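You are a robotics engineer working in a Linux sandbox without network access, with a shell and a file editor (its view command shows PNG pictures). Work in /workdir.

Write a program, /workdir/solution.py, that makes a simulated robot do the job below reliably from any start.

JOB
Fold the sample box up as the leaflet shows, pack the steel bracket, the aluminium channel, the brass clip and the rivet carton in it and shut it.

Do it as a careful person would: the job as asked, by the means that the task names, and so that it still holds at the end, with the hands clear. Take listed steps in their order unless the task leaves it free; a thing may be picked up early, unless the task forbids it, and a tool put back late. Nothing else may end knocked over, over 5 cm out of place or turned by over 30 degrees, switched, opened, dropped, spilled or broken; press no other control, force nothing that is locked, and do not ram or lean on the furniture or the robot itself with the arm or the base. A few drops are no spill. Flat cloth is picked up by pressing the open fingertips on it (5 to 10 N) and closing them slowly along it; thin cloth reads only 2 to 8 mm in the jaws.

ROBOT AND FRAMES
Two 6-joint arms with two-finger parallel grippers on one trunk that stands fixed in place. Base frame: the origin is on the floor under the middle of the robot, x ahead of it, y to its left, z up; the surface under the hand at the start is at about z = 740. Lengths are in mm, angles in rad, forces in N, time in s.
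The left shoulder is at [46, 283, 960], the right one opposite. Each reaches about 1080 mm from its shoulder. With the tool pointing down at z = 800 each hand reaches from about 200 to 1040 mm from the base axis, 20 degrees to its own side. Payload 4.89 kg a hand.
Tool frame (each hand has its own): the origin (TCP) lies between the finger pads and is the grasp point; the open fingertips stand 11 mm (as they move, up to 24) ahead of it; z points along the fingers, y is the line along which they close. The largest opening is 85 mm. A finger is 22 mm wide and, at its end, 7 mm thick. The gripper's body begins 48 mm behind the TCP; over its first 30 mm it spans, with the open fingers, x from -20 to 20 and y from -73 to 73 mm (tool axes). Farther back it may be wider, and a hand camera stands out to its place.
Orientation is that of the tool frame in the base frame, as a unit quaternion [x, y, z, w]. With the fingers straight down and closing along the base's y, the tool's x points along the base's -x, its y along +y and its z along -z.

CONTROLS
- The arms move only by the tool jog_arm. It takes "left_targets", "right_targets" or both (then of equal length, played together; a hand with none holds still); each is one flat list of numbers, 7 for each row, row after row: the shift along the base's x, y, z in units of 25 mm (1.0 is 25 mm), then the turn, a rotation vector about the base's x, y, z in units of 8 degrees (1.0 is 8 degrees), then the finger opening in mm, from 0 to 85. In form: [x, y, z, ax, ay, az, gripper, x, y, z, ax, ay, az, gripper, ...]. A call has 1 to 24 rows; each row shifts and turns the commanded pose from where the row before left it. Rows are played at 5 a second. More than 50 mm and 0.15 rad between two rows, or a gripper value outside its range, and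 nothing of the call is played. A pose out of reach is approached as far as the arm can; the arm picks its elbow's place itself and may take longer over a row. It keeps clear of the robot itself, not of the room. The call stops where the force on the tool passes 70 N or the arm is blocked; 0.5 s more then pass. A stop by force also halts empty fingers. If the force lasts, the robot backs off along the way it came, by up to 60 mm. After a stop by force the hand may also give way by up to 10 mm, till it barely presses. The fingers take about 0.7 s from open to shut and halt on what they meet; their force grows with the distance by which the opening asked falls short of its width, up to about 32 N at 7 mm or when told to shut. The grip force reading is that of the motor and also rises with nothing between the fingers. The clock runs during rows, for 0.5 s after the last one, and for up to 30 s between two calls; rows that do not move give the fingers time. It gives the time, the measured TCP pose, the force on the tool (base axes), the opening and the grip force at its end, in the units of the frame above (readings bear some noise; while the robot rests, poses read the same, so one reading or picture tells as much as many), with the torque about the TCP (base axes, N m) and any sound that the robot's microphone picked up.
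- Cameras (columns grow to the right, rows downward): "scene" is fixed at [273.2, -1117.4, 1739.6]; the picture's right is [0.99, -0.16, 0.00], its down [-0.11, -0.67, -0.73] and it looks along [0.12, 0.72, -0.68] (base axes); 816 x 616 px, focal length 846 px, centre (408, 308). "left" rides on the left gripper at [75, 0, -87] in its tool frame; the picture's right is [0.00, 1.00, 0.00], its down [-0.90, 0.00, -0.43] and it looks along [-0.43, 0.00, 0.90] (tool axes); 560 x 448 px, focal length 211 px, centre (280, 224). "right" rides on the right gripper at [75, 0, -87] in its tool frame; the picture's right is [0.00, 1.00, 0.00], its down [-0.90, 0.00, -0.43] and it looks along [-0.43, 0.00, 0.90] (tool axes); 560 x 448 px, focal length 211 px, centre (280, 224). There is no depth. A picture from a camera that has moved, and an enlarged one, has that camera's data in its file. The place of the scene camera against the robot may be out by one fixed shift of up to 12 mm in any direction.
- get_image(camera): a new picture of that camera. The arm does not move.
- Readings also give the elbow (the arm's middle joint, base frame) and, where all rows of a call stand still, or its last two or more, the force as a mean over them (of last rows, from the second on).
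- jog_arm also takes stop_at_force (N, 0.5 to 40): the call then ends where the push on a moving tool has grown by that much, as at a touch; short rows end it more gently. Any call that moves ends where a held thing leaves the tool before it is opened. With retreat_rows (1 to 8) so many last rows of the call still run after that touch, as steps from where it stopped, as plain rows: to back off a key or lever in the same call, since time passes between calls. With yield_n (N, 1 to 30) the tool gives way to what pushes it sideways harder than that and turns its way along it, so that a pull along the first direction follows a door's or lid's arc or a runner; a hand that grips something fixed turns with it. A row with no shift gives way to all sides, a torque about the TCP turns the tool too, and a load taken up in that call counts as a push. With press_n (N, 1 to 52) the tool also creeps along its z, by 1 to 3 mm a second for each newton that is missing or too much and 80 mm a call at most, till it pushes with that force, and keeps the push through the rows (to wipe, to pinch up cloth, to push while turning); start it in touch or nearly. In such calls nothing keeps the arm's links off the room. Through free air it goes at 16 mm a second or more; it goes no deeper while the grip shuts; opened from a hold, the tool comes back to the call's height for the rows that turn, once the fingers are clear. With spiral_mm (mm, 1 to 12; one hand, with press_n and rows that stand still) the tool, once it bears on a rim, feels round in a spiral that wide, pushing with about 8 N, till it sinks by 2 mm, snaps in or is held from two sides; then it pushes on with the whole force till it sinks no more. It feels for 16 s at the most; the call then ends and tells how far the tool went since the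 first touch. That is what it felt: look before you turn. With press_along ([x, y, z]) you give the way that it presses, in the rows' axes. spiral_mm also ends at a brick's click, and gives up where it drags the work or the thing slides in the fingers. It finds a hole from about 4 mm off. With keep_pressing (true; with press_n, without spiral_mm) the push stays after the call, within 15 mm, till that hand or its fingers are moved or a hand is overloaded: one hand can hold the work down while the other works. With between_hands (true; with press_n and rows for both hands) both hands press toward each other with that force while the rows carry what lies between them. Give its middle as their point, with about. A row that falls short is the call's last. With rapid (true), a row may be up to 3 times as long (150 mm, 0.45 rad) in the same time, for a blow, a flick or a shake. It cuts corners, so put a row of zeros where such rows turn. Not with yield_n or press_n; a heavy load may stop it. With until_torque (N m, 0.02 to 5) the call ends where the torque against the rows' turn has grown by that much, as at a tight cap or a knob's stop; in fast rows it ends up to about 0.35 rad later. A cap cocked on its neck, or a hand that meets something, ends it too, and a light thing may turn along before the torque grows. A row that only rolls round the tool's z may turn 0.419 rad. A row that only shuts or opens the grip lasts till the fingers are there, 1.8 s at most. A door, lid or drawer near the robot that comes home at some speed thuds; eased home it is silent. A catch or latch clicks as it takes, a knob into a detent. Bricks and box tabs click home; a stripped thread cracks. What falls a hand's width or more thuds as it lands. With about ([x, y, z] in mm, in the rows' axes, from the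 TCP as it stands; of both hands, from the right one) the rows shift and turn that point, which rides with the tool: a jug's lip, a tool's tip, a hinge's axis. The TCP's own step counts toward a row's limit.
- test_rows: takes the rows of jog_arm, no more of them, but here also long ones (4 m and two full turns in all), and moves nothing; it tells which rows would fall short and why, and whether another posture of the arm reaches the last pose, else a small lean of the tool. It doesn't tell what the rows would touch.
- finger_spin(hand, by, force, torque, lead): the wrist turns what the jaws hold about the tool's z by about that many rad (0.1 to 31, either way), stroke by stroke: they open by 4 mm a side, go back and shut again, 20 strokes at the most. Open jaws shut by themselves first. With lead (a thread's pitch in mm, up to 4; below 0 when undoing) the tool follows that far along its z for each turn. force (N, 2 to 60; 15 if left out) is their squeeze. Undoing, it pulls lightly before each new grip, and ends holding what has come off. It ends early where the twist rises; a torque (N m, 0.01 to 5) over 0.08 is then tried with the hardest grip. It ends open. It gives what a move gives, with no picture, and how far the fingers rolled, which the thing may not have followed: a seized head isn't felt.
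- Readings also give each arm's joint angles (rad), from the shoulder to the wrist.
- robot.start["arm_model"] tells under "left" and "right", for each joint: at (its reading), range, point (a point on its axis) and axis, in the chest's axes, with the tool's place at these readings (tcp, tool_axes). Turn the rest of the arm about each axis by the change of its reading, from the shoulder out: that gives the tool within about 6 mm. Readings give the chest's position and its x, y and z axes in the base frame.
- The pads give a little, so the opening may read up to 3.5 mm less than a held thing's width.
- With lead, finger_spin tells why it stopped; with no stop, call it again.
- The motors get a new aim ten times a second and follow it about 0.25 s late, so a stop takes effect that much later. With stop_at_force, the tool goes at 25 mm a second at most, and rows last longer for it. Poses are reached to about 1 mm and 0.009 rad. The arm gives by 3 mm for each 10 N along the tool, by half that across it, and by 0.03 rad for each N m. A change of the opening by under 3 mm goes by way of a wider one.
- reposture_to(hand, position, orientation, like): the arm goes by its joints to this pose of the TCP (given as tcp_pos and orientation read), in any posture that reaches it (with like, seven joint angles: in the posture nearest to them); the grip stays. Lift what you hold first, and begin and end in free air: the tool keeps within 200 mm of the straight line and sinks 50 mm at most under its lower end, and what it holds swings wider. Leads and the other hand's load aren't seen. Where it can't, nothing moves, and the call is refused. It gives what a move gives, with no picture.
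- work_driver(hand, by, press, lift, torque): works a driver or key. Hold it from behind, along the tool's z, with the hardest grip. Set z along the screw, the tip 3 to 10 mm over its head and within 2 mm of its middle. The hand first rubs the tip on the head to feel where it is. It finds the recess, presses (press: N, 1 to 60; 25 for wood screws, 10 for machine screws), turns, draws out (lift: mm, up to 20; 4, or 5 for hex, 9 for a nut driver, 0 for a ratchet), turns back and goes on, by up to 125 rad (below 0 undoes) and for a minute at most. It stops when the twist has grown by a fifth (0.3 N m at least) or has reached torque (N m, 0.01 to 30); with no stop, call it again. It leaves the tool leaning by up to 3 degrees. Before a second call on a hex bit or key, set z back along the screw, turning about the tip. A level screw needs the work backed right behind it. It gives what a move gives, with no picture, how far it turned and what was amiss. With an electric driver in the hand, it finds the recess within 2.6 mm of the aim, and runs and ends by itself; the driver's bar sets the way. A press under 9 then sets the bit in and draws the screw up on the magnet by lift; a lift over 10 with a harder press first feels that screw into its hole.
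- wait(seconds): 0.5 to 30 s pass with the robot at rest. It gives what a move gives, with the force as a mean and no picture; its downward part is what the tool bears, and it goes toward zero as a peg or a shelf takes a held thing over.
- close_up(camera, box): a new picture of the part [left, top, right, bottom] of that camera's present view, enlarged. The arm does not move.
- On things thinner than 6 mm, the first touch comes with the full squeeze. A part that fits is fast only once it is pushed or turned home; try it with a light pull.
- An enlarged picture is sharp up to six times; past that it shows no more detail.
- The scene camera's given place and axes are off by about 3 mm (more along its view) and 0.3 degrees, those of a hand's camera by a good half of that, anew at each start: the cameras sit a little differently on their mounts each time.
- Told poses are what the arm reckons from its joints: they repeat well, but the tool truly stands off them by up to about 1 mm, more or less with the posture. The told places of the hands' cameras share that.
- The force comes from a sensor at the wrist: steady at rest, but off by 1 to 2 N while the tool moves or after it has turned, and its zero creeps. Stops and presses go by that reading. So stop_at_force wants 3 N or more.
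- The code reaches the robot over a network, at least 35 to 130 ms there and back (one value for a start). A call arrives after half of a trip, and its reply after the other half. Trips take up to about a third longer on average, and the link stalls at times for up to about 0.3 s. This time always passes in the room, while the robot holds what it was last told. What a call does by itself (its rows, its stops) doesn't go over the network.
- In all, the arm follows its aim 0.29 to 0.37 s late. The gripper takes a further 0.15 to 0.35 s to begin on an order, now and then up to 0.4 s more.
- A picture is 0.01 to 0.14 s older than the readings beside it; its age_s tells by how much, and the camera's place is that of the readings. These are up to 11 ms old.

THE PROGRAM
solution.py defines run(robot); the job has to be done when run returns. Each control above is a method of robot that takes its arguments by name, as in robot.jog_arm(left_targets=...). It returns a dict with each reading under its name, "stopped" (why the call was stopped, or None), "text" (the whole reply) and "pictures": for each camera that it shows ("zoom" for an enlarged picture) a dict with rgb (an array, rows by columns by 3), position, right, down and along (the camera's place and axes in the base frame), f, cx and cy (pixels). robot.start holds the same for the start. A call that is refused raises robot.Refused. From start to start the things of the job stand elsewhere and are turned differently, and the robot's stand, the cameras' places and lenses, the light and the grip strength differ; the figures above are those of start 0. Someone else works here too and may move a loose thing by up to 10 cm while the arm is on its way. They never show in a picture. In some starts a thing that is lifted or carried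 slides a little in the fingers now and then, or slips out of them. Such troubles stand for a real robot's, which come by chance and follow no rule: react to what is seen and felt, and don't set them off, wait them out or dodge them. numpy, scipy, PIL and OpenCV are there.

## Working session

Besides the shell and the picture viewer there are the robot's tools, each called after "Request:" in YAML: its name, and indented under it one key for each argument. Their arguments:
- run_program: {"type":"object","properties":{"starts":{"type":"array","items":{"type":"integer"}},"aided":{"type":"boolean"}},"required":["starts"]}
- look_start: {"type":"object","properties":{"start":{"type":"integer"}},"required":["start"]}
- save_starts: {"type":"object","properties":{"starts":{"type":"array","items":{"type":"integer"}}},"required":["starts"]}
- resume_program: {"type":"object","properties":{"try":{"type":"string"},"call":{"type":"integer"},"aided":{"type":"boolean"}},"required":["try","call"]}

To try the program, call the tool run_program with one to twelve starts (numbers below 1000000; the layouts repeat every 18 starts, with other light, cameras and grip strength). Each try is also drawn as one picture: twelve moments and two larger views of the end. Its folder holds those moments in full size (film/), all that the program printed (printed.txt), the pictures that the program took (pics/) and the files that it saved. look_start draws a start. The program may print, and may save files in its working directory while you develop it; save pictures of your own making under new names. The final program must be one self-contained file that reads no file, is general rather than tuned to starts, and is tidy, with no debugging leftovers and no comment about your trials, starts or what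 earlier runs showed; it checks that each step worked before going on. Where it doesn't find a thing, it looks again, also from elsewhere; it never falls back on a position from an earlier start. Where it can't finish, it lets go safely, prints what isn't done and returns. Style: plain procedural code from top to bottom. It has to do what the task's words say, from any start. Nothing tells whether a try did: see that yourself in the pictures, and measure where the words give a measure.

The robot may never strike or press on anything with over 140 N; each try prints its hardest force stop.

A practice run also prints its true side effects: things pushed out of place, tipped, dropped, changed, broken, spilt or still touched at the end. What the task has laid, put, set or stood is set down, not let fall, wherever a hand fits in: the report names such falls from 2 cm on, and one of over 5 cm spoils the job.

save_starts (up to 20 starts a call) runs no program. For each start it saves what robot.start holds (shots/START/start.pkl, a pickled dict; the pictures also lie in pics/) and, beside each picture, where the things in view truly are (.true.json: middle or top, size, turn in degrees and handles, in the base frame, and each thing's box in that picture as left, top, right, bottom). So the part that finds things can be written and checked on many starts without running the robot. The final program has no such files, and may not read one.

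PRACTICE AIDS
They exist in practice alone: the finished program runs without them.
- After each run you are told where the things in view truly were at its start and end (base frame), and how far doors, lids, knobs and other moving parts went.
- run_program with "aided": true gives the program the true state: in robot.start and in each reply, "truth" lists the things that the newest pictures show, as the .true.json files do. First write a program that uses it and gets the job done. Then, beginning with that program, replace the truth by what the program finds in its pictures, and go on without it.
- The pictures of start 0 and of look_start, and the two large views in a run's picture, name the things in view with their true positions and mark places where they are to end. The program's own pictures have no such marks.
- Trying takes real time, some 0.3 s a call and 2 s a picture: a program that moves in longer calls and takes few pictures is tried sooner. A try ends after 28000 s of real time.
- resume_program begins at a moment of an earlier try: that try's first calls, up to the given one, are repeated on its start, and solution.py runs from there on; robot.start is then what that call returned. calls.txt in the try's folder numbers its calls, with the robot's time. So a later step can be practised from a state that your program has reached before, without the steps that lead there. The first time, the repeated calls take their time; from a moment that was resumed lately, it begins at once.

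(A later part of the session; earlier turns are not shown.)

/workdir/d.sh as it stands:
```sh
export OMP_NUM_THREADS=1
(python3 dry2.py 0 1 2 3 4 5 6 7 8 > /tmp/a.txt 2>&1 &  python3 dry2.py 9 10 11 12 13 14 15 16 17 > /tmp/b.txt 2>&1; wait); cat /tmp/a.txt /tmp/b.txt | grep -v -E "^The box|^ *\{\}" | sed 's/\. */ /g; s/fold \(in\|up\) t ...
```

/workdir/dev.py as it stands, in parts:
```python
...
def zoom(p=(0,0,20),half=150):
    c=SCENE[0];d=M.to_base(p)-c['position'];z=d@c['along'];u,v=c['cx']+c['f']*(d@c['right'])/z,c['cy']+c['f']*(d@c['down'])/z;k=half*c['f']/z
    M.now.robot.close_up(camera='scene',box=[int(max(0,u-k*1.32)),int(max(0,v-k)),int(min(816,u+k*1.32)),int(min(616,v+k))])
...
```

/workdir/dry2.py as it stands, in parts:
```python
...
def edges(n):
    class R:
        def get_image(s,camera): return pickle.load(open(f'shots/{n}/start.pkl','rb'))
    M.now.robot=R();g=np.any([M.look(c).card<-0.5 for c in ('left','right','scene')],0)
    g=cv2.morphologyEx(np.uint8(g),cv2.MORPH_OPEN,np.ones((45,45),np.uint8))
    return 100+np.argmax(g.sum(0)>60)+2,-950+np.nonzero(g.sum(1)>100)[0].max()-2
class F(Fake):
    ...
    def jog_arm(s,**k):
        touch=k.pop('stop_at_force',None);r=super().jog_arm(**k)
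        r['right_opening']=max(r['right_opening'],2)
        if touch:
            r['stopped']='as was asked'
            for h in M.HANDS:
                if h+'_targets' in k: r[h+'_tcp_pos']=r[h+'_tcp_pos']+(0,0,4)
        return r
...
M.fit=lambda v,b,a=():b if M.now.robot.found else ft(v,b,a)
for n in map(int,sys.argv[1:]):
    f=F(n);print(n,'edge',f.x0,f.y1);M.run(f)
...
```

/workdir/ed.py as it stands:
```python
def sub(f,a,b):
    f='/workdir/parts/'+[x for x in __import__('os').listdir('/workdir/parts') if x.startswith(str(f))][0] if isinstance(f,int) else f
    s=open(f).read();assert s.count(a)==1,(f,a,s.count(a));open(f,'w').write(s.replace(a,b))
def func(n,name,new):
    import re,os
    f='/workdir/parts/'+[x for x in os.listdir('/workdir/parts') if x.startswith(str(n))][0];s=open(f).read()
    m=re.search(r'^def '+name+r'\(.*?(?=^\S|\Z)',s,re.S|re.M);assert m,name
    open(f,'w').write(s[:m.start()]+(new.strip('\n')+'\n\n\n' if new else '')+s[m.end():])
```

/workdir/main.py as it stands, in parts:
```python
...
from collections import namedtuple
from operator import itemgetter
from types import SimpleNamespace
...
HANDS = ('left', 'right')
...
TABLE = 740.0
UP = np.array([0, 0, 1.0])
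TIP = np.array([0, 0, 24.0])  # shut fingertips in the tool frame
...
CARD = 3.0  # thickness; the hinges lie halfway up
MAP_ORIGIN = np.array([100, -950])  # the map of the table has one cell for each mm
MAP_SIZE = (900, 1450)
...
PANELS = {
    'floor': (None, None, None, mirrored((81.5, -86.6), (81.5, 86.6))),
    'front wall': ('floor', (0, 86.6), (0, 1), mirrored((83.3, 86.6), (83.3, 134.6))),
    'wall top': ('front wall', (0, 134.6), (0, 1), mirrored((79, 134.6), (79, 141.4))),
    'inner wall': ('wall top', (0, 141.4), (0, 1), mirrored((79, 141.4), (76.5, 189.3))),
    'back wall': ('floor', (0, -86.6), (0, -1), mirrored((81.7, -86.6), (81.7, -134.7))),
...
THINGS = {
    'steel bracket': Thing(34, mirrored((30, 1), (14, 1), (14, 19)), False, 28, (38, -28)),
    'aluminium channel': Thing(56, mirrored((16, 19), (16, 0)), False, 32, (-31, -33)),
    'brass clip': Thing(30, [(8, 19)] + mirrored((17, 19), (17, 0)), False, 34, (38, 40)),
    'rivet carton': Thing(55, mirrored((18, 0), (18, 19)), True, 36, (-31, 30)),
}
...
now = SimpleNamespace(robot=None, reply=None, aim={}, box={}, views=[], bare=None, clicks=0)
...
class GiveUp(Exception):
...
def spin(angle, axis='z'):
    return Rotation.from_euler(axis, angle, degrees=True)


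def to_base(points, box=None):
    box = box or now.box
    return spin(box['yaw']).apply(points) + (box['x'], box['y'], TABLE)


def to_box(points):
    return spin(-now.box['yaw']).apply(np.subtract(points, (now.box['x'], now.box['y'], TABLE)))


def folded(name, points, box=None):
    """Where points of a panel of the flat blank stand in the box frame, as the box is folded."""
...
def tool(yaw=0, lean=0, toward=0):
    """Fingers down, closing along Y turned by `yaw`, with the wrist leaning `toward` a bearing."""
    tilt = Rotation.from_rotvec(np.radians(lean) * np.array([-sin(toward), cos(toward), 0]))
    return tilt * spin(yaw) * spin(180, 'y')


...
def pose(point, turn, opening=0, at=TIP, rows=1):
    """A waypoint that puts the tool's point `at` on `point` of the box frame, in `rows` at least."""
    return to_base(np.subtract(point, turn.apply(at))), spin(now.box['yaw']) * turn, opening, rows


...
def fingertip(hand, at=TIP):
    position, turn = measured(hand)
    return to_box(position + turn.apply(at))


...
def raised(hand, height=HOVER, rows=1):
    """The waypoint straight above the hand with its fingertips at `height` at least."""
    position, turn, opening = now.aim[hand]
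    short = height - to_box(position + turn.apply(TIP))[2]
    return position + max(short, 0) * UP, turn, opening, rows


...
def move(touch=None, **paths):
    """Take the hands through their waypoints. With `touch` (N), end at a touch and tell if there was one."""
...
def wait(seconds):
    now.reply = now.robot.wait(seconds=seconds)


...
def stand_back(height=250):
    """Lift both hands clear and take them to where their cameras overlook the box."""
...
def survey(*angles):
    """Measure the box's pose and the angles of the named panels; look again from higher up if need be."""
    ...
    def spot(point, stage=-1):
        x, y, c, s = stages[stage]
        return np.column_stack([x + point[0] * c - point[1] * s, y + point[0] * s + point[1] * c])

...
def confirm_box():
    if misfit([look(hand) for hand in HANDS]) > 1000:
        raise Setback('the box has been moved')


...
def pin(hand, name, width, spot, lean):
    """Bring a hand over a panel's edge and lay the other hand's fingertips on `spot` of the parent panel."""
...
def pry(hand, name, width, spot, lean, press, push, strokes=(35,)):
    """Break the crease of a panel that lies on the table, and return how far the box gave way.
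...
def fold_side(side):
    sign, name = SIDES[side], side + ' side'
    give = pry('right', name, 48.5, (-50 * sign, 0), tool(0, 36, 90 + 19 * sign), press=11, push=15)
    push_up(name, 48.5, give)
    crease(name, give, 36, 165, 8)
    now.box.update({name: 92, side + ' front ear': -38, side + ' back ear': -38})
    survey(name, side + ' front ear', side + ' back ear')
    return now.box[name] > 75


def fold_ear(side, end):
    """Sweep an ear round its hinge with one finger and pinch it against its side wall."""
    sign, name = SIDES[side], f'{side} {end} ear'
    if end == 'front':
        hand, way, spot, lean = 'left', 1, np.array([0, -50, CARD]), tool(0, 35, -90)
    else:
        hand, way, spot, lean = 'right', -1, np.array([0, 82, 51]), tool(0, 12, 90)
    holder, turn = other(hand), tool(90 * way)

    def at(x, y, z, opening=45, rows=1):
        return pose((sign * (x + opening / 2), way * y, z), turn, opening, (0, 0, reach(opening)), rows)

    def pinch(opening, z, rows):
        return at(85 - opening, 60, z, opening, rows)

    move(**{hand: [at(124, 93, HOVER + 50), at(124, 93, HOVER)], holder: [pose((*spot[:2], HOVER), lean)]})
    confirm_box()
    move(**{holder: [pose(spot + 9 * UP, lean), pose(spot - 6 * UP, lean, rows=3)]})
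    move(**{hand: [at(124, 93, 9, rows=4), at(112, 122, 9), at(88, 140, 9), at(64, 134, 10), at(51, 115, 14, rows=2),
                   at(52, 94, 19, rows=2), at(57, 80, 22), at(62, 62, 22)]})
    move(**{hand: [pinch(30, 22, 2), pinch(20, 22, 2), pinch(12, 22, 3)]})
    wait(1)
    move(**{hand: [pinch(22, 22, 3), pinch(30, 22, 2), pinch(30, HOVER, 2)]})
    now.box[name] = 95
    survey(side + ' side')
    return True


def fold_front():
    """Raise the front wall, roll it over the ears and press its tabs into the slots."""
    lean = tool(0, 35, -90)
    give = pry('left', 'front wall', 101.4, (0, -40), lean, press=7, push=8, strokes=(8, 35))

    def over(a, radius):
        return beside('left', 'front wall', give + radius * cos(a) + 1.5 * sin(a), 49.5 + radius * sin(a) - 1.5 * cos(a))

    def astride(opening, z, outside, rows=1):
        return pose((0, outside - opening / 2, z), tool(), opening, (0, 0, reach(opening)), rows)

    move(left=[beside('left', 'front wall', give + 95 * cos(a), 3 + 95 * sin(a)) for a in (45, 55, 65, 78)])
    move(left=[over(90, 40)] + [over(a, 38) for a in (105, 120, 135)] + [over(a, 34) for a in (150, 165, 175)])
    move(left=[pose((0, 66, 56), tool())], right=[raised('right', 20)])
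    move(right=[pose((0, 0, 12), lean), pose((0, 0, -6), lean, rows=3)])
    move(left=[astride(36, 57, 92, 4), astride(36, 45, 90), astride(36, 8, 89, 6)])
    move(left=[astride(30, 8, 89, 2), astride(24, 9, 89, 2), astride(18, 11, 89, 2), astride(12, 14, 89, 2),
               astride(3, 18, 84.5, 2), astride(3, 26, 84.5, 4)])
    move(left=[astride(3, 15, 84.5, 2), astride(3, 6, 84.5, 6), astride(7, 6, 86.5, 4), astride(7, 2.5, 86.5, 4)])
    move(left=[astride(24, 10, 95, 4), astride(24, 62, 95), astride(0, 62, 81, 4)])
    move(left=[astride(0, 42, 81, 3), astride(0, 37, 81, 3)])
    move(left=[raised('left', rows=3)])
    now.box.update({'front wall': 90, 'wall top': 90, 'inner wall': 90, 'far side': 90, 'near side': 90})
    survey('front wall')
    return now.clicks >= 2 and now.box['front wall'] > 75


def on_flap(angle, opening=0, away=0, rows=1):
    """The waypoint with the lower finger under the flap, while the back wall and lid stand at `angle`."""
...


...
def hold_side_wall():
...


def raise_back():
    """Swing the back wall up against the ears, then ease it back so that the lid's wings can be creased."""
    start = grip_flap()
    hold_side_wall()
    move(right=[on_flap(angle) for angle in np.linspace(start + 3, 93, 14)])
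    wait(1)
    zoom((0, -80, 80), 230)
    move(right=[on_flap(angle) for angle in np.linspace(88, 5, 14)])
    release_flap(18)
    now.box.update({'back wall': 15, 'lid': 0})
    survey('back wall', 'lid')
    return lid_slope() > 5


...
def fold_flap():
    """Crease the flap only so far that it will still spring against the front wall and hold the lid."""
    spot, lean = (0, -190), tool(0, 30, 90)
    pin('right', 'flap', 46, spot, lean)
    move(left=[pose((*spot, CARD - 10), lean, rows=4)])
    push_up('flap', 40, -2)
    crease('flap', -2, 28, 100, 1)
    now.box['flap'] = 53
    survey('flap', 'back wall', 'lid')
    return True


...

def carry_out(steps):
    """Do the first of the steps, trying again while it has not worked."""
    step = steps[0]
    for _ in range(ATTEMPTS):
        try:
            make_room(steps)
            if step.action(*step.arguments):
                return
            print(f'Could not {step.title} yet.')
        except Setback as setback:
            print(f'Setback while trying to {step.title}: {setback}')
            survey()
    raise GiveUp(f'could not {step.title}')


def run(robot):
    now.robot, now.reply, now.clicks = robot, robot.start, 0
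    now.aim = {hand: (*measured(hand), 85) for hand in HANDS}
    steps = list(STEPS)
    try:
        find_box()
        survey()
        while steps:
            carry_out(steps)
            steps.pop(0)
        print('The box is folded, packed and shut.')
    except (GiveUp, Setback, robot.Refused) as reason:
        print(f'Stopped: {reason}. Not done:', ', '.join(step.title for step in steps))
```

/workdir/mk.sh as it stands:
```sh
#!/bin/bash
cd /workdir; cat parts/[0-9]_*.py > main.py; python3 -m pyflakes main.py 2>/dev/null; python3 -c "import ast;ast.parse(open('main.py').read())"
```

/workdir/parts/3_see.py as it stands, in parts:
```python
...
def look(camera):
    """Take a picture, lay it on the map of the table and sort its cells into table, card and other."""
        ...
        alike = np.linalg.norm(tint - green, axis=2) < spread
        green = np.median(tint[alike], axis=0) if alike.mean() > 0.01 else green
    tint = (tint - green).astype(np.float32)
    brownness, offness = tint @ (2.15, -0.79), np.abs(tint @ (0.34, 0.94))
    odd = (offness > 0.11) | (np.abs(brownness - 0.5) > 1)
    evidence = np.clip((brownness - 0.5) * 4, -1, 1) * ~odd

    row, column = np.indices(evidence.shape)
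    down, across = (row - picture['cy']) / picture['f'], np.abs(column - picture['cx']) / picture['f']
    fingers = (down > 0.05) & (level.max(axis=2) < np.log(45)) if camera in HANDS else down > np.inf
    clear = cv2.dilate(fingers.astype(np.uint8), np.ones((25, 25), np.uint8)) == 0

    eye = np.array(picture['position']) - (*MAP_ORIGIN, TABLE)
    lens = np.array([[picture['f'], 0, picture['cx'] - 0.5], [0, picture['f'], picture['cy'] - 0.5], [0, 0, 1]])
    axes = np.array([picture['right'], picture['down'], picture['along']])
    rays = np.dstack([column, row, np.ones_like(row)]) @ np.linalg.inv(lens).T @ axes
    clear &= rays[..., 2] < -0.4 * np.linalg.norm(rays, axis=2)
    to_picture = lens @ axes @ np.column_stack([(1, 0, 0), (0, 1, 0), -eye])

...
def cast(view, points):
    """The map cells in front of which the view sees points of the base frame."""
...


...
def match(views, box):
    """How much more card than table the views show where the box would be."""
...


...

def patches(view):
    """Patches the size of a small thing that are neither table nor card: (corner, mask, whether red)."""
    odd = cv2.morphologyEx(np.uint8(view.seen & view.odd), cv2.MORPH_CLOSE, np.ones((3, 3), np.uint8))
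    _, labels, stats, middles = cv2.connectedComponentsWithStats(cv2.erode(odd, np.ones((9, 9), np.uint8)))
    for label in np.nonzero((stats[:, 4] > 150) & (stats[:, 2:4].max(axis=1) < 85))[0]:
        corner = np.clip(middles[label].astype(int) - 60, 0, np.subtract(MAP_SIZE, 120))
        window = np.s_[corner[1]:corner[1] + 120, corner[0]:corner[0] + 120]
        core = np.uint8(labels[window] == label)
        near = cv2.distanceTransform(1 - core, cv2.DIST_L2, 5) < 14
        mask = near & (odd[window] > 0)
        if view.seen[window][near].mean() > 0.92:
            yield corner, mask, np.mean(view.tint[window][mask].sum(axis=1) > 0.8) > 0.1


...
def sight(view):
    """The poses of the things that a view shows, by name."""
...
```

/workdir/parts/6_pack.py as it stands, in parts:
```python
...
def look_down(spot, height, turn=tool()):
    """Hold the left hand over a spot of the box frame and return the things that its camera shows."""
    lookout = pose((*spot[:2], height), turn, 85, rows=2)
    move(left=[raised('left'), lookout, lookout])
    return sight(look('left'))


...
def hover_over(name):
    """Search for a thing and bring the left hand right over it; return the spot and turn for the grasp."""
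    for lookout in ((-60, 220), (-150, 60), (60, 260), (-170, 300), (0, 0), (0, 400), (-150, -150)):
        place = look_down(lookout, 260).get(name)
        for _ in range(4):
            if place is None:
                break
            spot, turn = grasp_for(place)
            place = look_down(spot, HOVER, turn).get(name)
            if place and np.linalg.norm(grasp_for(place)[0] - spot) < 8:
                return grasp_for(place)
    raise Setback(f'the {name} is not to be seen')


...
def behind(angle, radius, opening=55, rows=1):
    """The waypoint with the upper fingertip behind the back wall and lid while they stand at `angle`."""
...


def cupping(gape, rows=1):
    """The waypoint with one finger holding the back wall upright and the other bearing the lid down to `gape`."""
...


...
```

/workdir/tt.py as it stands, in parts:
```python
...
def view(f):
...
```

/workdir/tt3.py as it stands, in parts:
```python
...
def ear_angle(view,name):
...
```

```bash
cd /workdir && python3 - <<'E'
from ed import *
sub(3,'''    down, across = (row - picture['cy']) / picture['f'], np.abs(column - picture['cx']) / picture['f']
    fingers = (down > 0.05) & (level.max(axis=2) < np.log(45)) if camera in HANDS else down > np.inf
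''','''    fingers = (row > picture['cy'] + 0.05 * picture['f']) & (level.max(axis=2) < np.log(45))
''')
sub(3,'''def patches(view):''','''def ear_angle(view, name):
    """The angle of an upright ear, from the dark line of its cut top edge."""
    if match(now.views, {**now.box, name: SPLAY}) > match(now.views, {**now.box, name: 90}):
        return SPLAY
    _, hinge, out, _ = PANELS[name]
    edge = [(np.copysign(128, hinge[0]), hinge[1] + distance * out[1], CARD / 2) for distance in range(16, 42, 2)]
    lines = cv2.morphologyEx(view.light, cv2.MORPH_BLACKHAT, np.ones((7, 7), np.uint8))
    lines = np.sqrt(cv2.dilate(lines, np.ones((5, 5), np.uint8)))

    def likelihood(angle):
        column, row = cast(view, to_base(folded(name, edge, {**now.box, name: angle}))).round().astype(int).T
        return lines[row, column].mean() + 0.08 * (75 <= angle <= 120)

    return max(range(-45, 146, 5), key=likelihood)


def patches(view):''')
sub(1,"MAP_ORIGIN =","SPLAY = -38  # creasing a side wall bends its ears outward\nMAP_ORIGIN =")
sub(5,"side + ' front ear': -38, side + ' back ear': -38","side + ' front ear': SPLAY, side + ' back ear': SPLAY")
sub(5,'''    survey(side + ' side')
    return True''','''    survey(side + ' side')
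    now.box[name] = ear_angle(now.views[HANDS.index(hand)], name)
    return now.box[name] >= 75''')
sub(5,'''    survey('flap', 'back wall', 'lid')
    return True''','''    survey('flap', 'back wall', 'lid')
    return now.box['flap'] > 40''')
sub(5,'''    give = pry('left', 'front wall', 101.4, (0, -40), lean, press=7, push=8, strokes=(8, 35))
''','''    if now.box['front wall'] < 15:
        give = pry('left', 'front wall', 101.4, (0, -40), lean, press=7, push=8, strokes=(8, 35))
    else:
        give = 0
        pin('left', 'front wall', 101.4, (0, -40), lean)
        move(right=[pose((0, -40, CARD - 7), lean, rows=4)])
''')
sub(5,'''    survey('front wall')
    return now.clicks >= 2 and now.box['front wall'] > 75''','''    if now.clicks < 2:
        survey('front wall', 'wall top', 'inner wall')
        return False
    survey('front wall')
    return now.box['front wall'] > 75''')
sub(5,'''np.linspace(start + 3, 93, 14)])
    wait(1)
    zoom((0, -80, 80), 230)
    move(right=[on_flap(angle) for angle in np.linspace(88, 5, 14)])''','''np.linspace(start + 3, 104, 16)])
    wait(1)
    move(right=[on_flap(angle) for angle in np.linspace(98, 5, 16)])''')
s=open('parts/6_pack.py').read()
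import re
s=re.sub(r' *zoom\(.*\n','',s);open('parts/6_pack.py','w').write(s)
sub(6,'''    for lookout in ((-60, 220), (-150, 60), (60, 260), (-170, 300), (0, 0), (0, 400), (-150, -150)):
        place = look_down(lookout, 260).get(name)''','''    for x, y in ((420, 250), (600, 250), (now.box['x'] + 40, 30), (360, 100), (360, 380), (680, 330)):
        place = look_down(to_box((x, now.box['y'] + y, TABLE)), 280).get(name)''')
sub(6,'''    lookout = pose((*spot[:2], height), turn, 85, rows=2)
    move(left=[raised('left'), lookout, lookout])''','''    lookout = pose((*spot[:2], height), turn, 85, rows=2)
    travel = max(height, fingertip('left')[2])
    move(left=[raised('left', travel), pose((*spot[:2], travel), turn, 85), lookout, lookout])''')
func(6,'shut','''
def at_front(y, z, lean=35, rows=1):
    return pose((0, y, z), tool(0, lean, 90), at=TIP + (0, -4, 0), rows=rows)


def lower_lid():
    """Raise the lid from behind, crease it while the box is held down, and bring it nearly shut."""
    move(right=[pose((0, -370, 220), tool(0, 30, -90)), behind(25, 290, 0)])
    confirm_box()
    hold_side_wall()
    move(right=[behind(2.5, 260, 0), behind(3.5, 188, 0, 5)] + [behind(angle, 188, 0, 2) for angle in (12, 21, 30)])
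    move(right=[behind(40, 185), behind(50, 180), behind(60, 175), behind(70, 160), behind(76, 135), behind(82, 110),
                behind(88, 100)])
    move(right=[cupping(gape) for gape in (90, 80, 70, 62, 55)])
    move(right=[cupping(70), cupping(90)] + [behind(angle, 100) for angle in (75, 60, 45)])
    move(left=[raised('left', 80, 3), pose((-70, 115, 70), tool(0, 58, 90)), at_front(105, 38, 58),
               at_front(88.5, 36, 58, 3)])
    move(right=[behind(angle, 100) for angle in (55, 65, 75, 85)])
    move(right=[cupping(gape) for gape in (90, 80, 70, 62, 55, 48, 41, 34, 27, 21, 16)])


def tuck_flap():
    move(left=[at_front(125, 36, 58, 2), at_front(125, 90), at_front(99, 84), at_front(86, 72, rows=2),
               at_front(69, 68, rows=3)])
    move(left=[at_front(71, 58, rows=3)], right=[cupping(11)])
    move(left=[at_front(90, 60, rows=2), at_front(95, 100)])
    move(right=[cupping(7, 2), cupping(3, 2)])


def lid_gape():
    return 180 - now.box['back wall'] - now.box['lid']


def shut():
    """Bring the lid down with its flap behind the front wall, and press it flush."""
    if lid_gape() > 10:
        lower_lid()
        tuck_flap()
    move(left=[at_front(55, 110), at_front(55, 66, rows=3), at_front(55, 55.5, rows=3)])
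    now.box.update(dict.fromkeys(PANELS, 90))
    stand_back()
    wait(30)
    survey('lid', 'back wall')
    return abs(lid_gape()) < 8 and now.box['back wall'] > 75
''')
sub(7,'''def carry_out(steps):''','''def let_go():
    """Set down whatever a hand holds and loosen the fingers."""
    for hand in HANDS:
        position, turn, asked = now.aim[hand]
        opening = now.reply[hand + '_opening']
        if opening > asked + 2:
            move(**{hand: [(position - max(fingertip(hand)[2] - 4, 0) * UP, turn, asked, 1)]}, touch=5)
            move(**{hand: [(*now.aim[hand][:2], min(opening + 12, 85), 5)]})


def carry_out(steps):''')
sub(7,'''{setback}')
''','''{setback}')
            let_go()
''')
sub(7,'''for step in steps))''','''for step in steps))
        with suppress(Setback, robot.Refused):
            let_go()
            stand_back()''')
sub(1,"from operator","from contextlib import suppress\nfrom operator")
sub('dry2.py',"np.any([M.look(c).card<-0.5","np.any([M.look(c).card<-0.5")
sub('dry2.py',"for n in map(int,sys.argv[1:]):",'''def sight(v):
    T=M.now.robot.T
    return {k:dict(x=T[k]['centre'][0],y=T[k]['centre'][1],yaw=T[k]['yaw']+(0 if 'carton' in k else 90)) for k in M.THINGS}
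M.sight=sight
def is_packed(k,p):
    T=M.now.robot.T;g=sight(0)[k];w=M.THINGS[k].width/2
    F=M.to_base([(x,s*y,0) for x in np.linspace(-11,11,9) for s in (1,-1) for y in (w+8,w+17)],g)
    for o in M.THINGS:
        if o!=k:
            t=T[o];d=np.linalg.norm(np.maximum(np.abs(M.spin(-t['yaw']).apply(F-t['centre'])[:,:2])-np.array(t['size'][:2])/2,0),axis=1).min()
            if d<6: print('   finger gap',k,o,round(d))
    T[k]['centre']=M.to_base((*M.THINGS[k].slot,12));T[k]['size']=[10,10,19]
M.is_packed=is_packed
for n in map(int,sys.argv[1:]):''')
sub('dry2.py',"        if touch:\n","        r['left_opening']=r['left_opening']+(12 if 'left_targets' in k and sys._getframe(2).f_code.co_name=='carry' else 0)\n        if touch==3:\n")
E
./mk.sh; time bash d.sh
```

```text
0 edge 221 268
   move [ 460 -190 2 ] -> [ 412 -240 9 ]  far side
   move [ 412 -240 9 ] -> [ 448 -220 3 ]  near back ear
    {'arms': (3, 'fold_front:656')}
1 edge 169 223
   move [ 351 -284 -6 ] -> [ 399 -264 -9 ]  near side
   move [ 399 -264 -9 ] -> [ 369 -314 9 ]  far front ear
   move [ 369 -314 9 ] -> [ 381 -314 -6 ]  near front ear
   move [ 381 -314 -6 ] -> [ 423 -184 -9 ]  near back ear
   move [ 423 -184 -9 ] -> [ 423 -254 6 ]  near wing
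    {'arms': (1, 'stand_back:379<survey:395<grip_flap:689'), 'leaf': (7, 'pry:546<fold_side:599')}
2 edge 244 276
   move [ 388 -233 17 ] -> [ 400 -273 -6 ]  far side
   move [ 400 -273 -6 ] -> [ 442 -253 3 ]  near side
   move [ 442 -253 3 ] -> [ 400 -273 9 ]  far front ear
   move [ 400 -273 9 ] -> [ 454 -253 0 ]  near front ear
    {'arms': (3, 'fold_front:656'), 'leaf': (8, 'fold_ear:625')}
3 edge 279 224
   move [ 493 -188 -23 ] -> [ 493 -188 0 ]  far side
    {'arms': (3, 'fold_front:656')}
4 edge 375 273
   move [ 586 -156 12 ] -> [ 586 -156 0 ]  far wing
    {'arms': (3, 'fold_front:656')}
5 edge 330 273
   move [ 511 -214 -6 ] -> [ 499 -194 -6 ]  far wing
   move [ 499 -194 -6 ] -> [ 499 -194 0 ]  near wing
    {'arms': (3, 'fold_front:656')}
6 edge 337 178
   move [ 519 -273 -7 ] -> [ 489 -233 6 ]  near wing
    {'arms': (3, 'fold_front:656')}
7 edge 286 176
   move [ 507 -268 25 ] -> [ 507 -278 -6 ]  far side
   move [ 507 -278 -6 ] -> [ 453 -258 6 ]  near wing
    {'arms': (3, 'fold_front:656')}
8 edge 243 317
   move [442 -80 -1 ] -> [442 -70 -6 ]  far wing
    {'arms': (3, 'fold_front:656')}
9 edge 290 268
   move [ 430 -210 33 ] -> [ 460 -210 6 ]  far side
    {'arms': (3, 'fold_front:656')}
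10 edge 242 371
   move [458 -70 -1 ] -> [446 -80 3 ]  far side
    {'arms': (3, 'fold_front:656')}
11 edge 175 327
   move [ 360 -126 -1 ] -> [ 390 -126 -3 ]  near side
   move [ 390 -126 -3 ] -> [ 426 -116 6 ]  near wing
    {'arms': (3, 'fold_front:656')}
12 edge 329 327
   move [496 -86 -27 ] -> [ 478 -136 0 ]  far side
   move [ 478 -136 0 ] -> [ 496 -136 -3 ]  near side
    {'arms': (3, 'fold_front:656'), 'leaf': (6, 'pack:790')}
13 edge 185 326
   move [ 434 -122 2 ] -> [ 446 -122 0 ]  near front ear
    {'arms': (3, 'fold_front:656')}
14 edge 284 224
   move [ 424 -263 -19 ] -> [ 466 -243 -3 ]  far side
    {'arms': (3, 'fold_front:656')}
15 edge 385 270
   move [ 503 -185 16 ] -> [ 551 -205 6 ]  far side
   move [ 551 -205 6 ] -> [ 569 -175 3 ]  near back ear
    {'arms': (3, 'fold_front:656')}
16 edge 275 221
   move [ 421 -242 -5 ] -> [ 451 -232 3 ]  near side
    {'arms': (3, 'fold_front:656')}
17 edge 279 282
    {'arms': (3, 'fold_front:656')}
real	2m55.589s
user	5m39.316s
sys	0m1.298s
```

```bash
cd /workdir && cat > solution.py <<'E'
import sys; sys.path.insert(0,'/workdir')
from dev import *
E
```

```text
(no output)
```

Request:
run_program:
  starts: [18,19,20,30]
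  aided: true

```text
start 18: the program ran to its end; ended at 155 s after 94 calls; force stops 0; side effects: none; picture: runs/045_start18/film.png
truly, at the start (base frame, mm): sample box middle [460.0, -190.0, 741.0], turned -178.0 degrees; steel bracket middle [378.0, 75.0, 749.0], turned 72.0 degrees; sample box inside top [460.0, -191.0, 743.0], turned -178.0 degrees; aluminium channel middle [320.0, 60.0, 749.0], turned 0.0 degrees; brass clip middle [443.0, 52.0, 749.0], turned -106.0 degrees; rivet carton middle [441.0, 207.0, 749.0], turned -161.0 degrees; box leaflet middle [748.0, -268.0, 873.0], turned -72.0 degrees; sample box left back ear middle [569.0, -296.0, 741.0], turned to 0.0 degrees (shut 90.0, open 0.0); sample box left side middle [565.0, -186.0, 741.0], turned to 0.0 degrees (shut 90.0, open 0.0); sample box back wall middle [464.0, -300.0, 741.0], turned to -0.0 degrees (shut 90.0, open 0.0); sample box left lid wing middle [564.0, -405.0, 741.0], turned to 0.0 degrees (shut 90.0, open 0.0); sample box left front ear middle [561.0, -73.0, 741.0], turned to -0.0 degrees (shut 90.0, open 0.0); sample box lid middle [468.0, -406.0, 741.0], turned to 0.0 degrees (shut 90.0, open 0.0); sample box front wall middle [456.0, -79.0, 741.0], turned to -0.0 degrees (shut 90.0, open 0.0); sample box right back ear middle [359.0, -304.0, 741.0], turned to 0.0 degrees (shut 90.0, open 0.0); sample box right side middle [354.0, -194.0, 741.0], turned to 0.0 degrees (shut 90.0, open 0.0)
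truly, at the end (base frame, mm): sample box middle [413.0, -228.0, 741.0], turned -172.0 degrees; steel bracket middle [378.0, 75.0, 749.0], turned 72.0 degrees; sample box inside top [414.0, -229.0, 743.0], turned -172.0 degrees; aluminium channel middle [320.0, 60.0, 749.0], turned 0.0 degrees; brass clip middle [443.0, 52.0, 749.0], turned -106.0 degrees; rivet carton middle [441.0, 207.0, 749.0], turned -161.0 degrees; sample box left front ear middle [495.0, -108.0, 766.0], turned to -37.1 degrees (shut 90.0, open 0.0); sample box front wall middle [397.0, -118.0, 742.0], turned to 0.0 degrees (shut 90.0, open 0.0); sample box wall top middle [393.0, -91.0, 742.0], turned to -0.0 degrees (shut 90.0, open 0.0); sample box inner wall middle [389.0, -64.0, 742.0], turned to -0.0 degrees (shut 90.0, open 0.0); sample box left side middle [493.0, -216.0, 766.0], turned to 92.6 degrees (shut 90.0, open 0.0); sample box lid middle [445.0, -442.0, 741.0], turned to -0.0 degrees (shut 90.0, open 0.0); sample box lid flap middle [460.0, -539.0, 751.0], turned to 29.9 degrees (shut 90.0, open 0.0); sample box left lid wing middle [540.0, -431.0, 742.0], turned to 0.1 degrees (shut 90.0, open 0.0); sample box left back ear middle [525.0, -317.0, 766.0], turned to -37.1 degrees (shut 90.0, open 0.0); sample box right front ear middle [292.0, -132.0, 742.0], turned to 0.0 degrees (shut 90.0, open 0.0)
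truly, parts that move: sample box left back ear turns from 90 (shut) to 0 (open) degrees: 0 at the start, -68.3 to 0.1 on the way, -37.1 at the end; sample box left side turns from 90 (shut) to 0 (open) degrees: 0 at the start, 0 to 157.6 on the way, 92.6 at the end; sample box back wall turns from 90 (shut) to 0 (open) degrees: -0 at the start, -0.1 to 0.1 on the way, 0 at the end; sample box left lid wing turns from 90 (shut) to 0 (open) degrees: 0 at the start, 0 to 0.1 on the way, 0.1 at the end; sample box left front ear turns from 90 (shut) to 0 (open) degrees: -0 at the start, -68.3 to -0 on the way, -37.1 at the end; sample box lid turns from 90 (shut) to 0 (open) degrees: 0 at the start, -0.1 to 0.1 on the way, -0 at the end; sample box front wall turns from 90 (shut) to 0 (open) degrees: -0 at the start, -0 to -0 on the way, 0 at the end; sample box right back ear turns from 90 (shut) to 0 (open) degrees: 0 at the start, 0 to 0.1 on the way, 0.1 at the end
Setback while trying to fold up the near side: no table under the fingers
Setback while trying to fold up the near side: no table under the fingers
Setback while trying to fold up the near side: no table under the fingers
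Setback while trying to fold up the near side: no table under the fingers
Stopped: could not fold up the near side. Not done: fold up the near side, fold in the far front ear, fold in the near front ear, fold and lock the front wall, fold in the far back ear, fold in the near back ear, fold up the back wall, fold in the far wing, fold in the near wing, fold in the flap, pack the steel bracket, pack the aluminium channel, pack the brass clip, pack the rivet carton, shut the box

start 19: the program ran to its end; ended at 106 s after 64 calls; force stops 0; side effects: none; picture: runs/045_start19/film.png
truly, at the start (base frame, mm): sample box middle [351.0, -284.0, 741.0], turned 174.0 degrees; steel bracket middle [305.0, -54.0, 749.0], turned -7.0 degrees; sample box inside top [351.0, -286.0, 743.0], turned 174.0 degrees; aluminium channel middle [389.0, 143.0, 749.0], turned 31.0 degrees; brass clip middle [547.0, 145.0, 749.0], turned -164.0 degrees; rivet carton middle [320.0, 29.0, 749.0], turned -79.0 degrees; box leaflet middle [668.0, -340.0, 873.0], turned -82.0 degrees; sample box left side middle [456.0, -295.0, 741.0], turned to 0.0 degrees (shut 90.0, open 0.0); sample box left front ear middle [468.0, -184.0, 741.0], turned to -0.0 degrees (shut 90.0, open 0.0); sample box left back ear middle [444.0, -405.0, 741.0], turned to 0.0 degrees (shut 90.0, open 0.0); sample box front wall middle [363.0, -174.0, 741.0], turned to -0.0 degrees (shut 90.0, open 0.0); sample box wall top middle [366.0, -147.0, 741.0], turned to -0.0 degrees (shut 90.0, open 0.0); sample box left lid wing middle [423.0, -513.0, 741.0], turned to 0.0 degrees (shut 90.0, open 0.0); sample box back wall middle [339.0, -394.0, 741.0], turned to -0.0 degrees (shut 90.0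, open 0.0); sample box inner wall middle [368.0, -120.0, 741.0], turned to 0.0 degrees (shut 90.0, open 0.0); sample box lid middle [328.0, -499.0, 741.0], turned to 0.0 degrees (shut 90.0, open 0.0)
truly, at the end (base frame, mm): sample box middle [350.0, -284.0, 741.0], turned 174.0 degrees; steel bracket middle [305.0, -54.0, 749.0], turned -7.0 degrees; sample box inside top [350.0, -285.0, 743.0], turned 174.0 degrees; aluminium channel middle [389.0, 143.0, 749.0], turned 31.0 degrees; brass clip middle [547.0, 145.0, 749.0], turned -164.0 degrees; rivet carton middle [320.0, 29.0, 749.0], turned -79.0 degrees; sample box left front ear middle [459.0, -189.0, 766.0], turned to -37.8 degrees (shut 90.0, open 0.0); sample box left back ear middle [434.0, -398.0, 766.0], turned to -37.8 degrees (shut 90.0, open 0.0); sample box inner wall middle [368.0, -120.0, 742.0], turned to -0.0 degrees (shut 90.0, open 0.0); sample box wall top middle [365.0, -146.0, 742.0], turned to -0.0 degrees (shut 90.0, open 0.0); sample box front wall middle [362.0, -174.0, 742.0], turned to 0.0 degrees (shut 90.0, open 0.0); sample box left side middle [430.0, -293.0, 766.0], turned to 93.1 degrees (shut 90.0, open 0.0); sample box lid middle [326.0, -499.0, 742.0], turned to -0.0 degrees (shut 90.0, open 0.0); sample box left lid wing middle [421.0, -512.0, 742.0], turned to -0.0 degrees (shut 90.0, open 0.0); sample box back wall middle [338.0, -394.0, 742.0], turned to 0.0 degrees (shut 90.0, open 0.0); sample box lid flap middle [315.0, -599.0, 741.0], turned to 0.0 degrees (shut 90.0, open 0.0)
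truly, parts that move: sample box left side turns from 90 (shut) to 0 (open) degrees: 0 at the start, 0 to 157.8 on the way, 93.1 at the end; sample box left front ear turns from 90 (shut) to 0 (open) degrees: -0 at the start, -68.9 to -0 on the way, -37.8 at the end; sample box left back ear turns from 90 (shut) to 0 (open) degrees: 0 at the start, -68.8 to 0 on the way, -37.8 at the end; sample box front wall turns from 90 (shut) to 0 (open) degrees: -0 at the start, -0 to -0 on the way, 0 at the end; sample box wall top turns from 90 (shut) to 0 (open) degrees: -0 at the start, -0 to -0 on the way, -0 at the end; sample box left lid wing turns from 90 (shut) to 0 (open) degrees: 0 at the start, 0 to 0 on the way, -0 at the end; sample box back wall turns from 90 (shut) to 0 (open) degrees: -0 at the start, -0 to 0.1 on the way, 0 at the end; sample box inner wall turns from 90 (shut) to 0 (open) degrees: 0 at the start, 0 to 0 on the way, -0 at the end
Setback while trying to fold up the near side: no table under the fingers
Setback while trying to fold up the near side: no table under the fingers
Setback while trying to fold up the near side: no table under the fingers
Setback while trying to fold up the near side: no table under the fingers
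Stopped: could not fold up the near side. Not done: fold up the near side, fold in the far front ear, fold in the near front ear, fold and lock the front wall, fold in the far back ear, fold in the near back ear, fold up the back wall, fold in the far wing, fold in the near wing, fold in the flap, pack the steel bracket, pack the aluminium channel, pack the brass clip, pack the rivet carton, shut the box

start 20: the program ran to its end; ended at 148 s after 93 calls; force stops 0; side effects: none; picture: runs/045_start20/film.png
truly, at the start (base frame, mm): sample box middle [388.0, -233.0, 741.0], turned -163.0 degrees; steel bracket middle [427.0, 33.0, 749.0], turned 150.0 degrees; sample box inside top [389.0, -235.0, 743.0], turned -163.0 degrees; aluminium channel middle [402.0, 171.0, 749.0], turned -152.0 degrees; brass clip middle [503.0, 170.0, 749.0], turned 44.0 degrees; rivet carton middle [296.0, 48.0, 749.0], turned -14.0 degrees; box leaflet middle [701.0, -221.0, 873.0], turned -74.0 degrees; sample box left lid wing middle [543.0, -416.0, 741.0], turned to 0.0 degrees (shut 90.0, open 0.0); sample box left back ear middle [521.0, -308.0, 741.0], turned to 0.0 degrees (shut 90.0, open 0.0); sample box left side middle [490.0, -203.0, 741.0], turned to 0.0 degrees (shut 90.0, open 0.0); sample box lid middle [451.0, -440.0, 741.0], turned to 0.0 degrees (shut 90.0, open 0.0); sample box back wall middle [420.0, -339.0, 741.0], turned to -0.0 degrees (shut 90.0, open 0.0); sample box left front ear middle [457.0, -95.0, 741.0], turned to -0.0 degrees (shut 90.0, open 0.0); sample box lid flap middle [480.0, -537.0, 741.0], turned to 0.0 degrees (shut 90.0, open 0.0); sample box inner wall middle [341.0, -75.0, 741.0], turned to 0.0 degrees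 (shut 90.0, open 0.0); sample box right lid wing middle [360.0, -471.0, 741.0], turned to 0.0 degrees (shut 90.0, open 0.0)
truly, at the end (base frame, mm): sample box middle [389.0, -232.0, 741.0], turned 180.0 degrees; steel bracket middle [427.0, 33.0, 749.0], turned 150.0 degrees; sample box inside top [389.0, -233.0, 743.0], turned 180.0 degrees; aluminium channel middle [402.0, 171.0, 749.0], turned -152.0 degrees; brass clip middle [503.0, 170.0, 749.0], turned 44.0 degrees; rivet carton middle [296.0, 48.0, 749.0], turned -14.0 degrees; sample box left front ear middle [489.0, -126.0, 765.0], turned to -37.8 degrees (shut 90.0, open 0.0); sample box front wall middle [390.0, -121.0, 742.0], turned to 0.0 degrees (shut 90.0, open 0.0); sample box wall top middle [390.0, -93.0, 742.0], turned to -0.0 degrees (shut 90.0, open 0.0); sample box left side middle [471.0, -232.0, 766.0], turned to 89.6 degrees (shut 90.0, open 0.0); sample box inner wall middle [390.0, -66.0, 742.0], turned to -0.0 degrees (shut 90.0, open 0.0); sample box lid middle [387.0, -448.0, 741.0], turned to -0.0 degrees (shut 90.0, open 0.0); sample box right front ear middle [284.0, -118.0, 742.0], turned to 0.0 degrees (shut 90.0, open 0.0); sample box lid flap middle [387.0, -546.0, 752.0], turned to 31.3 degrees (shut 90.0, open 0.0); sample box left lid wing middle [483.0, -452.0, 742.0], turned to 0.1 degrees (shut 90.0, open 0.0); sample box left back ear middle [486.0, -337.0, 765.0], turned to -37.8 degrees (shut 90.0, open 0.0)
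truly, parts that move: sample box left lid wing turns from 90 (shut) to 0 (open) degrees: 0 at the start, 0 to 0.1 on the way, 0.1 at the end; sample box left back ear turns from 90 (shut) to 0 (open) degrees: 0 at the start, -68.9 to 0 on the way, -37.8 at the end; sample box left side turns from 90 (shut) to 0 (open) degrees: 0 at the start, 0 to 157.8 on the way, 89.6 at the end; sample box lid turns from 90 (shut) to 0 (open) degrees: 0 at the start, -0.1 to 0.1 on the way, -0 at the end; sample box back wall turns from 90 (shut) to 0 (open) degrees: -0 at the start, -0.1 to 0.1 on the way, 0 at the end; sample box left front ear turns from 90 (shut) to 0 (open) degrees: -0 at the start, -69 to -0 on the way, -37.8 at the end; sample box lid flap turns from 90 (shut) to 0 (open) degrees: 0 at the start, 0 to 67.7 on the way, 31.3 at the end; sample box inner wall turns from 90 (shut) to 0 (open) degrees: 0 at the start, 0 to 0 on the way, -0 at the end
Setback while trying to fold up the near side: no table under the fingers
Setback while trying to fold up the near side: no table under the fingers
Setback while trying to fold up the near side: no table under the fingers
Setback while trying to fold up the near side: no table under the fingers
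Stopped: could not fold up the near side. Not done: fold up the near side, fold in the far front ear, fold in the near front ear, fold and lock the front wall, fold in the far back ear, fold in the near back ear, fold up the back wall, fold in the far wing, fold in the near wing, fold in the flap, pack the steel bracket, pack the aluminium channel, pack the brass clip, pack the rivet carton, shut the box

start 30: the program ran to its end; ended at 102 s after 62 calls; force stops 0; side effects: none; picture: runs/045_start30/film.png
truly, at the start (base frame, mm): sample box middle [496.0, -86.0, 741.0], turned 153.0 degrees; steel bracket middle [710.0, 73.0, 749.0], turned 49.0 degrees; sample box inside top [495.0, -87.0, 743.0], turned 153.0 degrees; aluminium channel middle [491.0, 165.0, 749.0], turned -107.0 degrees; brass clip middle [621.0, 127.0, 749.0], turned 37.0 degrees; rivet carton middle [395.0, 229.0, 749.0], turned -101.0 degrees; box leaflet middle [785.0, -222.0, 873.0], turned -94.0 degrees; sample box left back ear middle [541.0, -232.0, 741.0], turned to 0.0 degrees (shut 90.0, open 0.0); sample box left side middle [590.0, -133.0, 741.0], turned to 0.0 degrees (shut 90.0, open 0.0); sample box left lid wing middle [483.0, -325.0, 741.0], turned to 0.0 degrees (shut 90.0, open 0.0); sample box back wall middle [446.0, -185.0, 741.0], turned to -0.0 degrees (shut 90.0, open 0.0); sample box left front ear middle [641.0, -32.0, 741.0], turned to -0.0 degrees (shut 90.0, open 0.0); sample box lid middle [399.0, -279.0, 741.0], turned to 0.0 degrees (shut 90.0, open 0.0); sample box front wall middle [545.0, 13.0, 741.0], turned to -0.0 degrees (shut 90.0, open 0.0); sample box wall top middle [558.0, 38.0, 741.0], turned to -0.0 degrees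 (shut 90.0, open 0.0); sample box right back ear middle [352.0, -137.0, 741.0], turned to 0.0 degrees (shut 90.0, open 0.0)
truly, at the end (base frame, mm): sample box middle [501.0, -85.0, 742.0], turned 153.0 degrees; steel bracket middle [710.0, 73.0, 749.0], turned 49.0 degrees; sample box inside top [500.0, -86.0, 743.0], turned 153.0 degrees; aluminium channel middle [491.0, 165.0, 749.0], turned -107.0 degrees; brass clip middle [621.0, 127.0, 749.0], turned 37.0 degrees; rivet carton middle [395.0, 229.0, 749.0], turned -101.0 degrees; sample box front wall middle [551.0, 14.0, 742.0], turned to 0.0 degrees (shut 90.0, open 0.0); sample box wall top middle [563.0, 38.0, 742.0], turned to -0.0 degrees (shut 90.0, open 0.0); sample box inner wall middle [576.0, 62.0, 742.0], turned to 0.0 degrees (shut 90.0, open 0.0); sample box left front ear middle [646.0, -33.0, 742.0], turned to -0.0 degrees (shut 90.0, open 0.0); sample box left side middle [595.0, -133.0, 742.0], turned to -0.0 degrees (shut 90.0, open 0.0); sample box right front ear middle [458.0, 63.0, 742.0], turned to 0.0 degrees (shut 90.0, open 0.0); sample box right side middle [406.0, -37.0, 742.0], turned to 0.0 degrees (shut 90.0, open 0.0); box leaflet middle [785.0, -222.0, 873.0], turned -94.0 degrees; sample box back wall middle [450.0, -183.0, 742.0], turned to -0.1 degrees (shut 90.0, open 0.0); sample box left back ear middle [545.0, -231.0, 742.0], turned to -0.0 degrees (shut 90.0, open 0.0)
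truly, parts that move: sample box left back ear turns from 90 (shut) to 0 (open) degrees: 0 at the start, 0 to 0 on the way, -0 at the end; sample box left side turns from 90 (shut) to 0 (open) degrees: 0 at the start, 0 to 0 on the way, -0 at the end; sample box left lid wing turns from 90 (shut) to 0 (open) degrees: 0 at the start, 0 to 0.2 on the way, 0.2 at the end; sample box back wall turns from 90 (shut) to 0 (open) degrees: -0 at the start, -0.1 to -0 on the way, -0.1 at the end; sample box left front ear turns from 90 (shut) to 0 (open) degrees: -0 at the start, -0 to -0 on the way, -0 at the end; sample box lid turns from 90 (shut) to 0 (open) degrees: 0 at the start, 0 to 0.1 on the way, 0 at the end; sample box front wall turns from 90 (shut) to 0 (open) degrees: -0 at the start, -0 to -0 on the way, 0 at the end; sample box wall top turns from 90 (shut) to 0 (open) degrees: -0 at the start, -0 to -0 on the way, -0 at the end
Setback while trying to fold up the far side: the fingers missed the flap
Setback while trying to fold up the far side: no table under the fingers
Setback while trying to fold up the far side: no table under the fingers
Setback while trying to fold up the far side: no table under the fingers
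Stopped: could not fold up the far side. Not done: fold up the far side, fold up the near side, fold in the far front ear, fold in the near front ear, fold and lock the front wall, fold in the far back ear, fold in the near back ear, fold up the back wall, fold in the far wing, fold in the near wing, fold in the flap, pack the steel bracket, pack the aluminium channel, pack the brass clip, pack the rivet carton, shut the box
```

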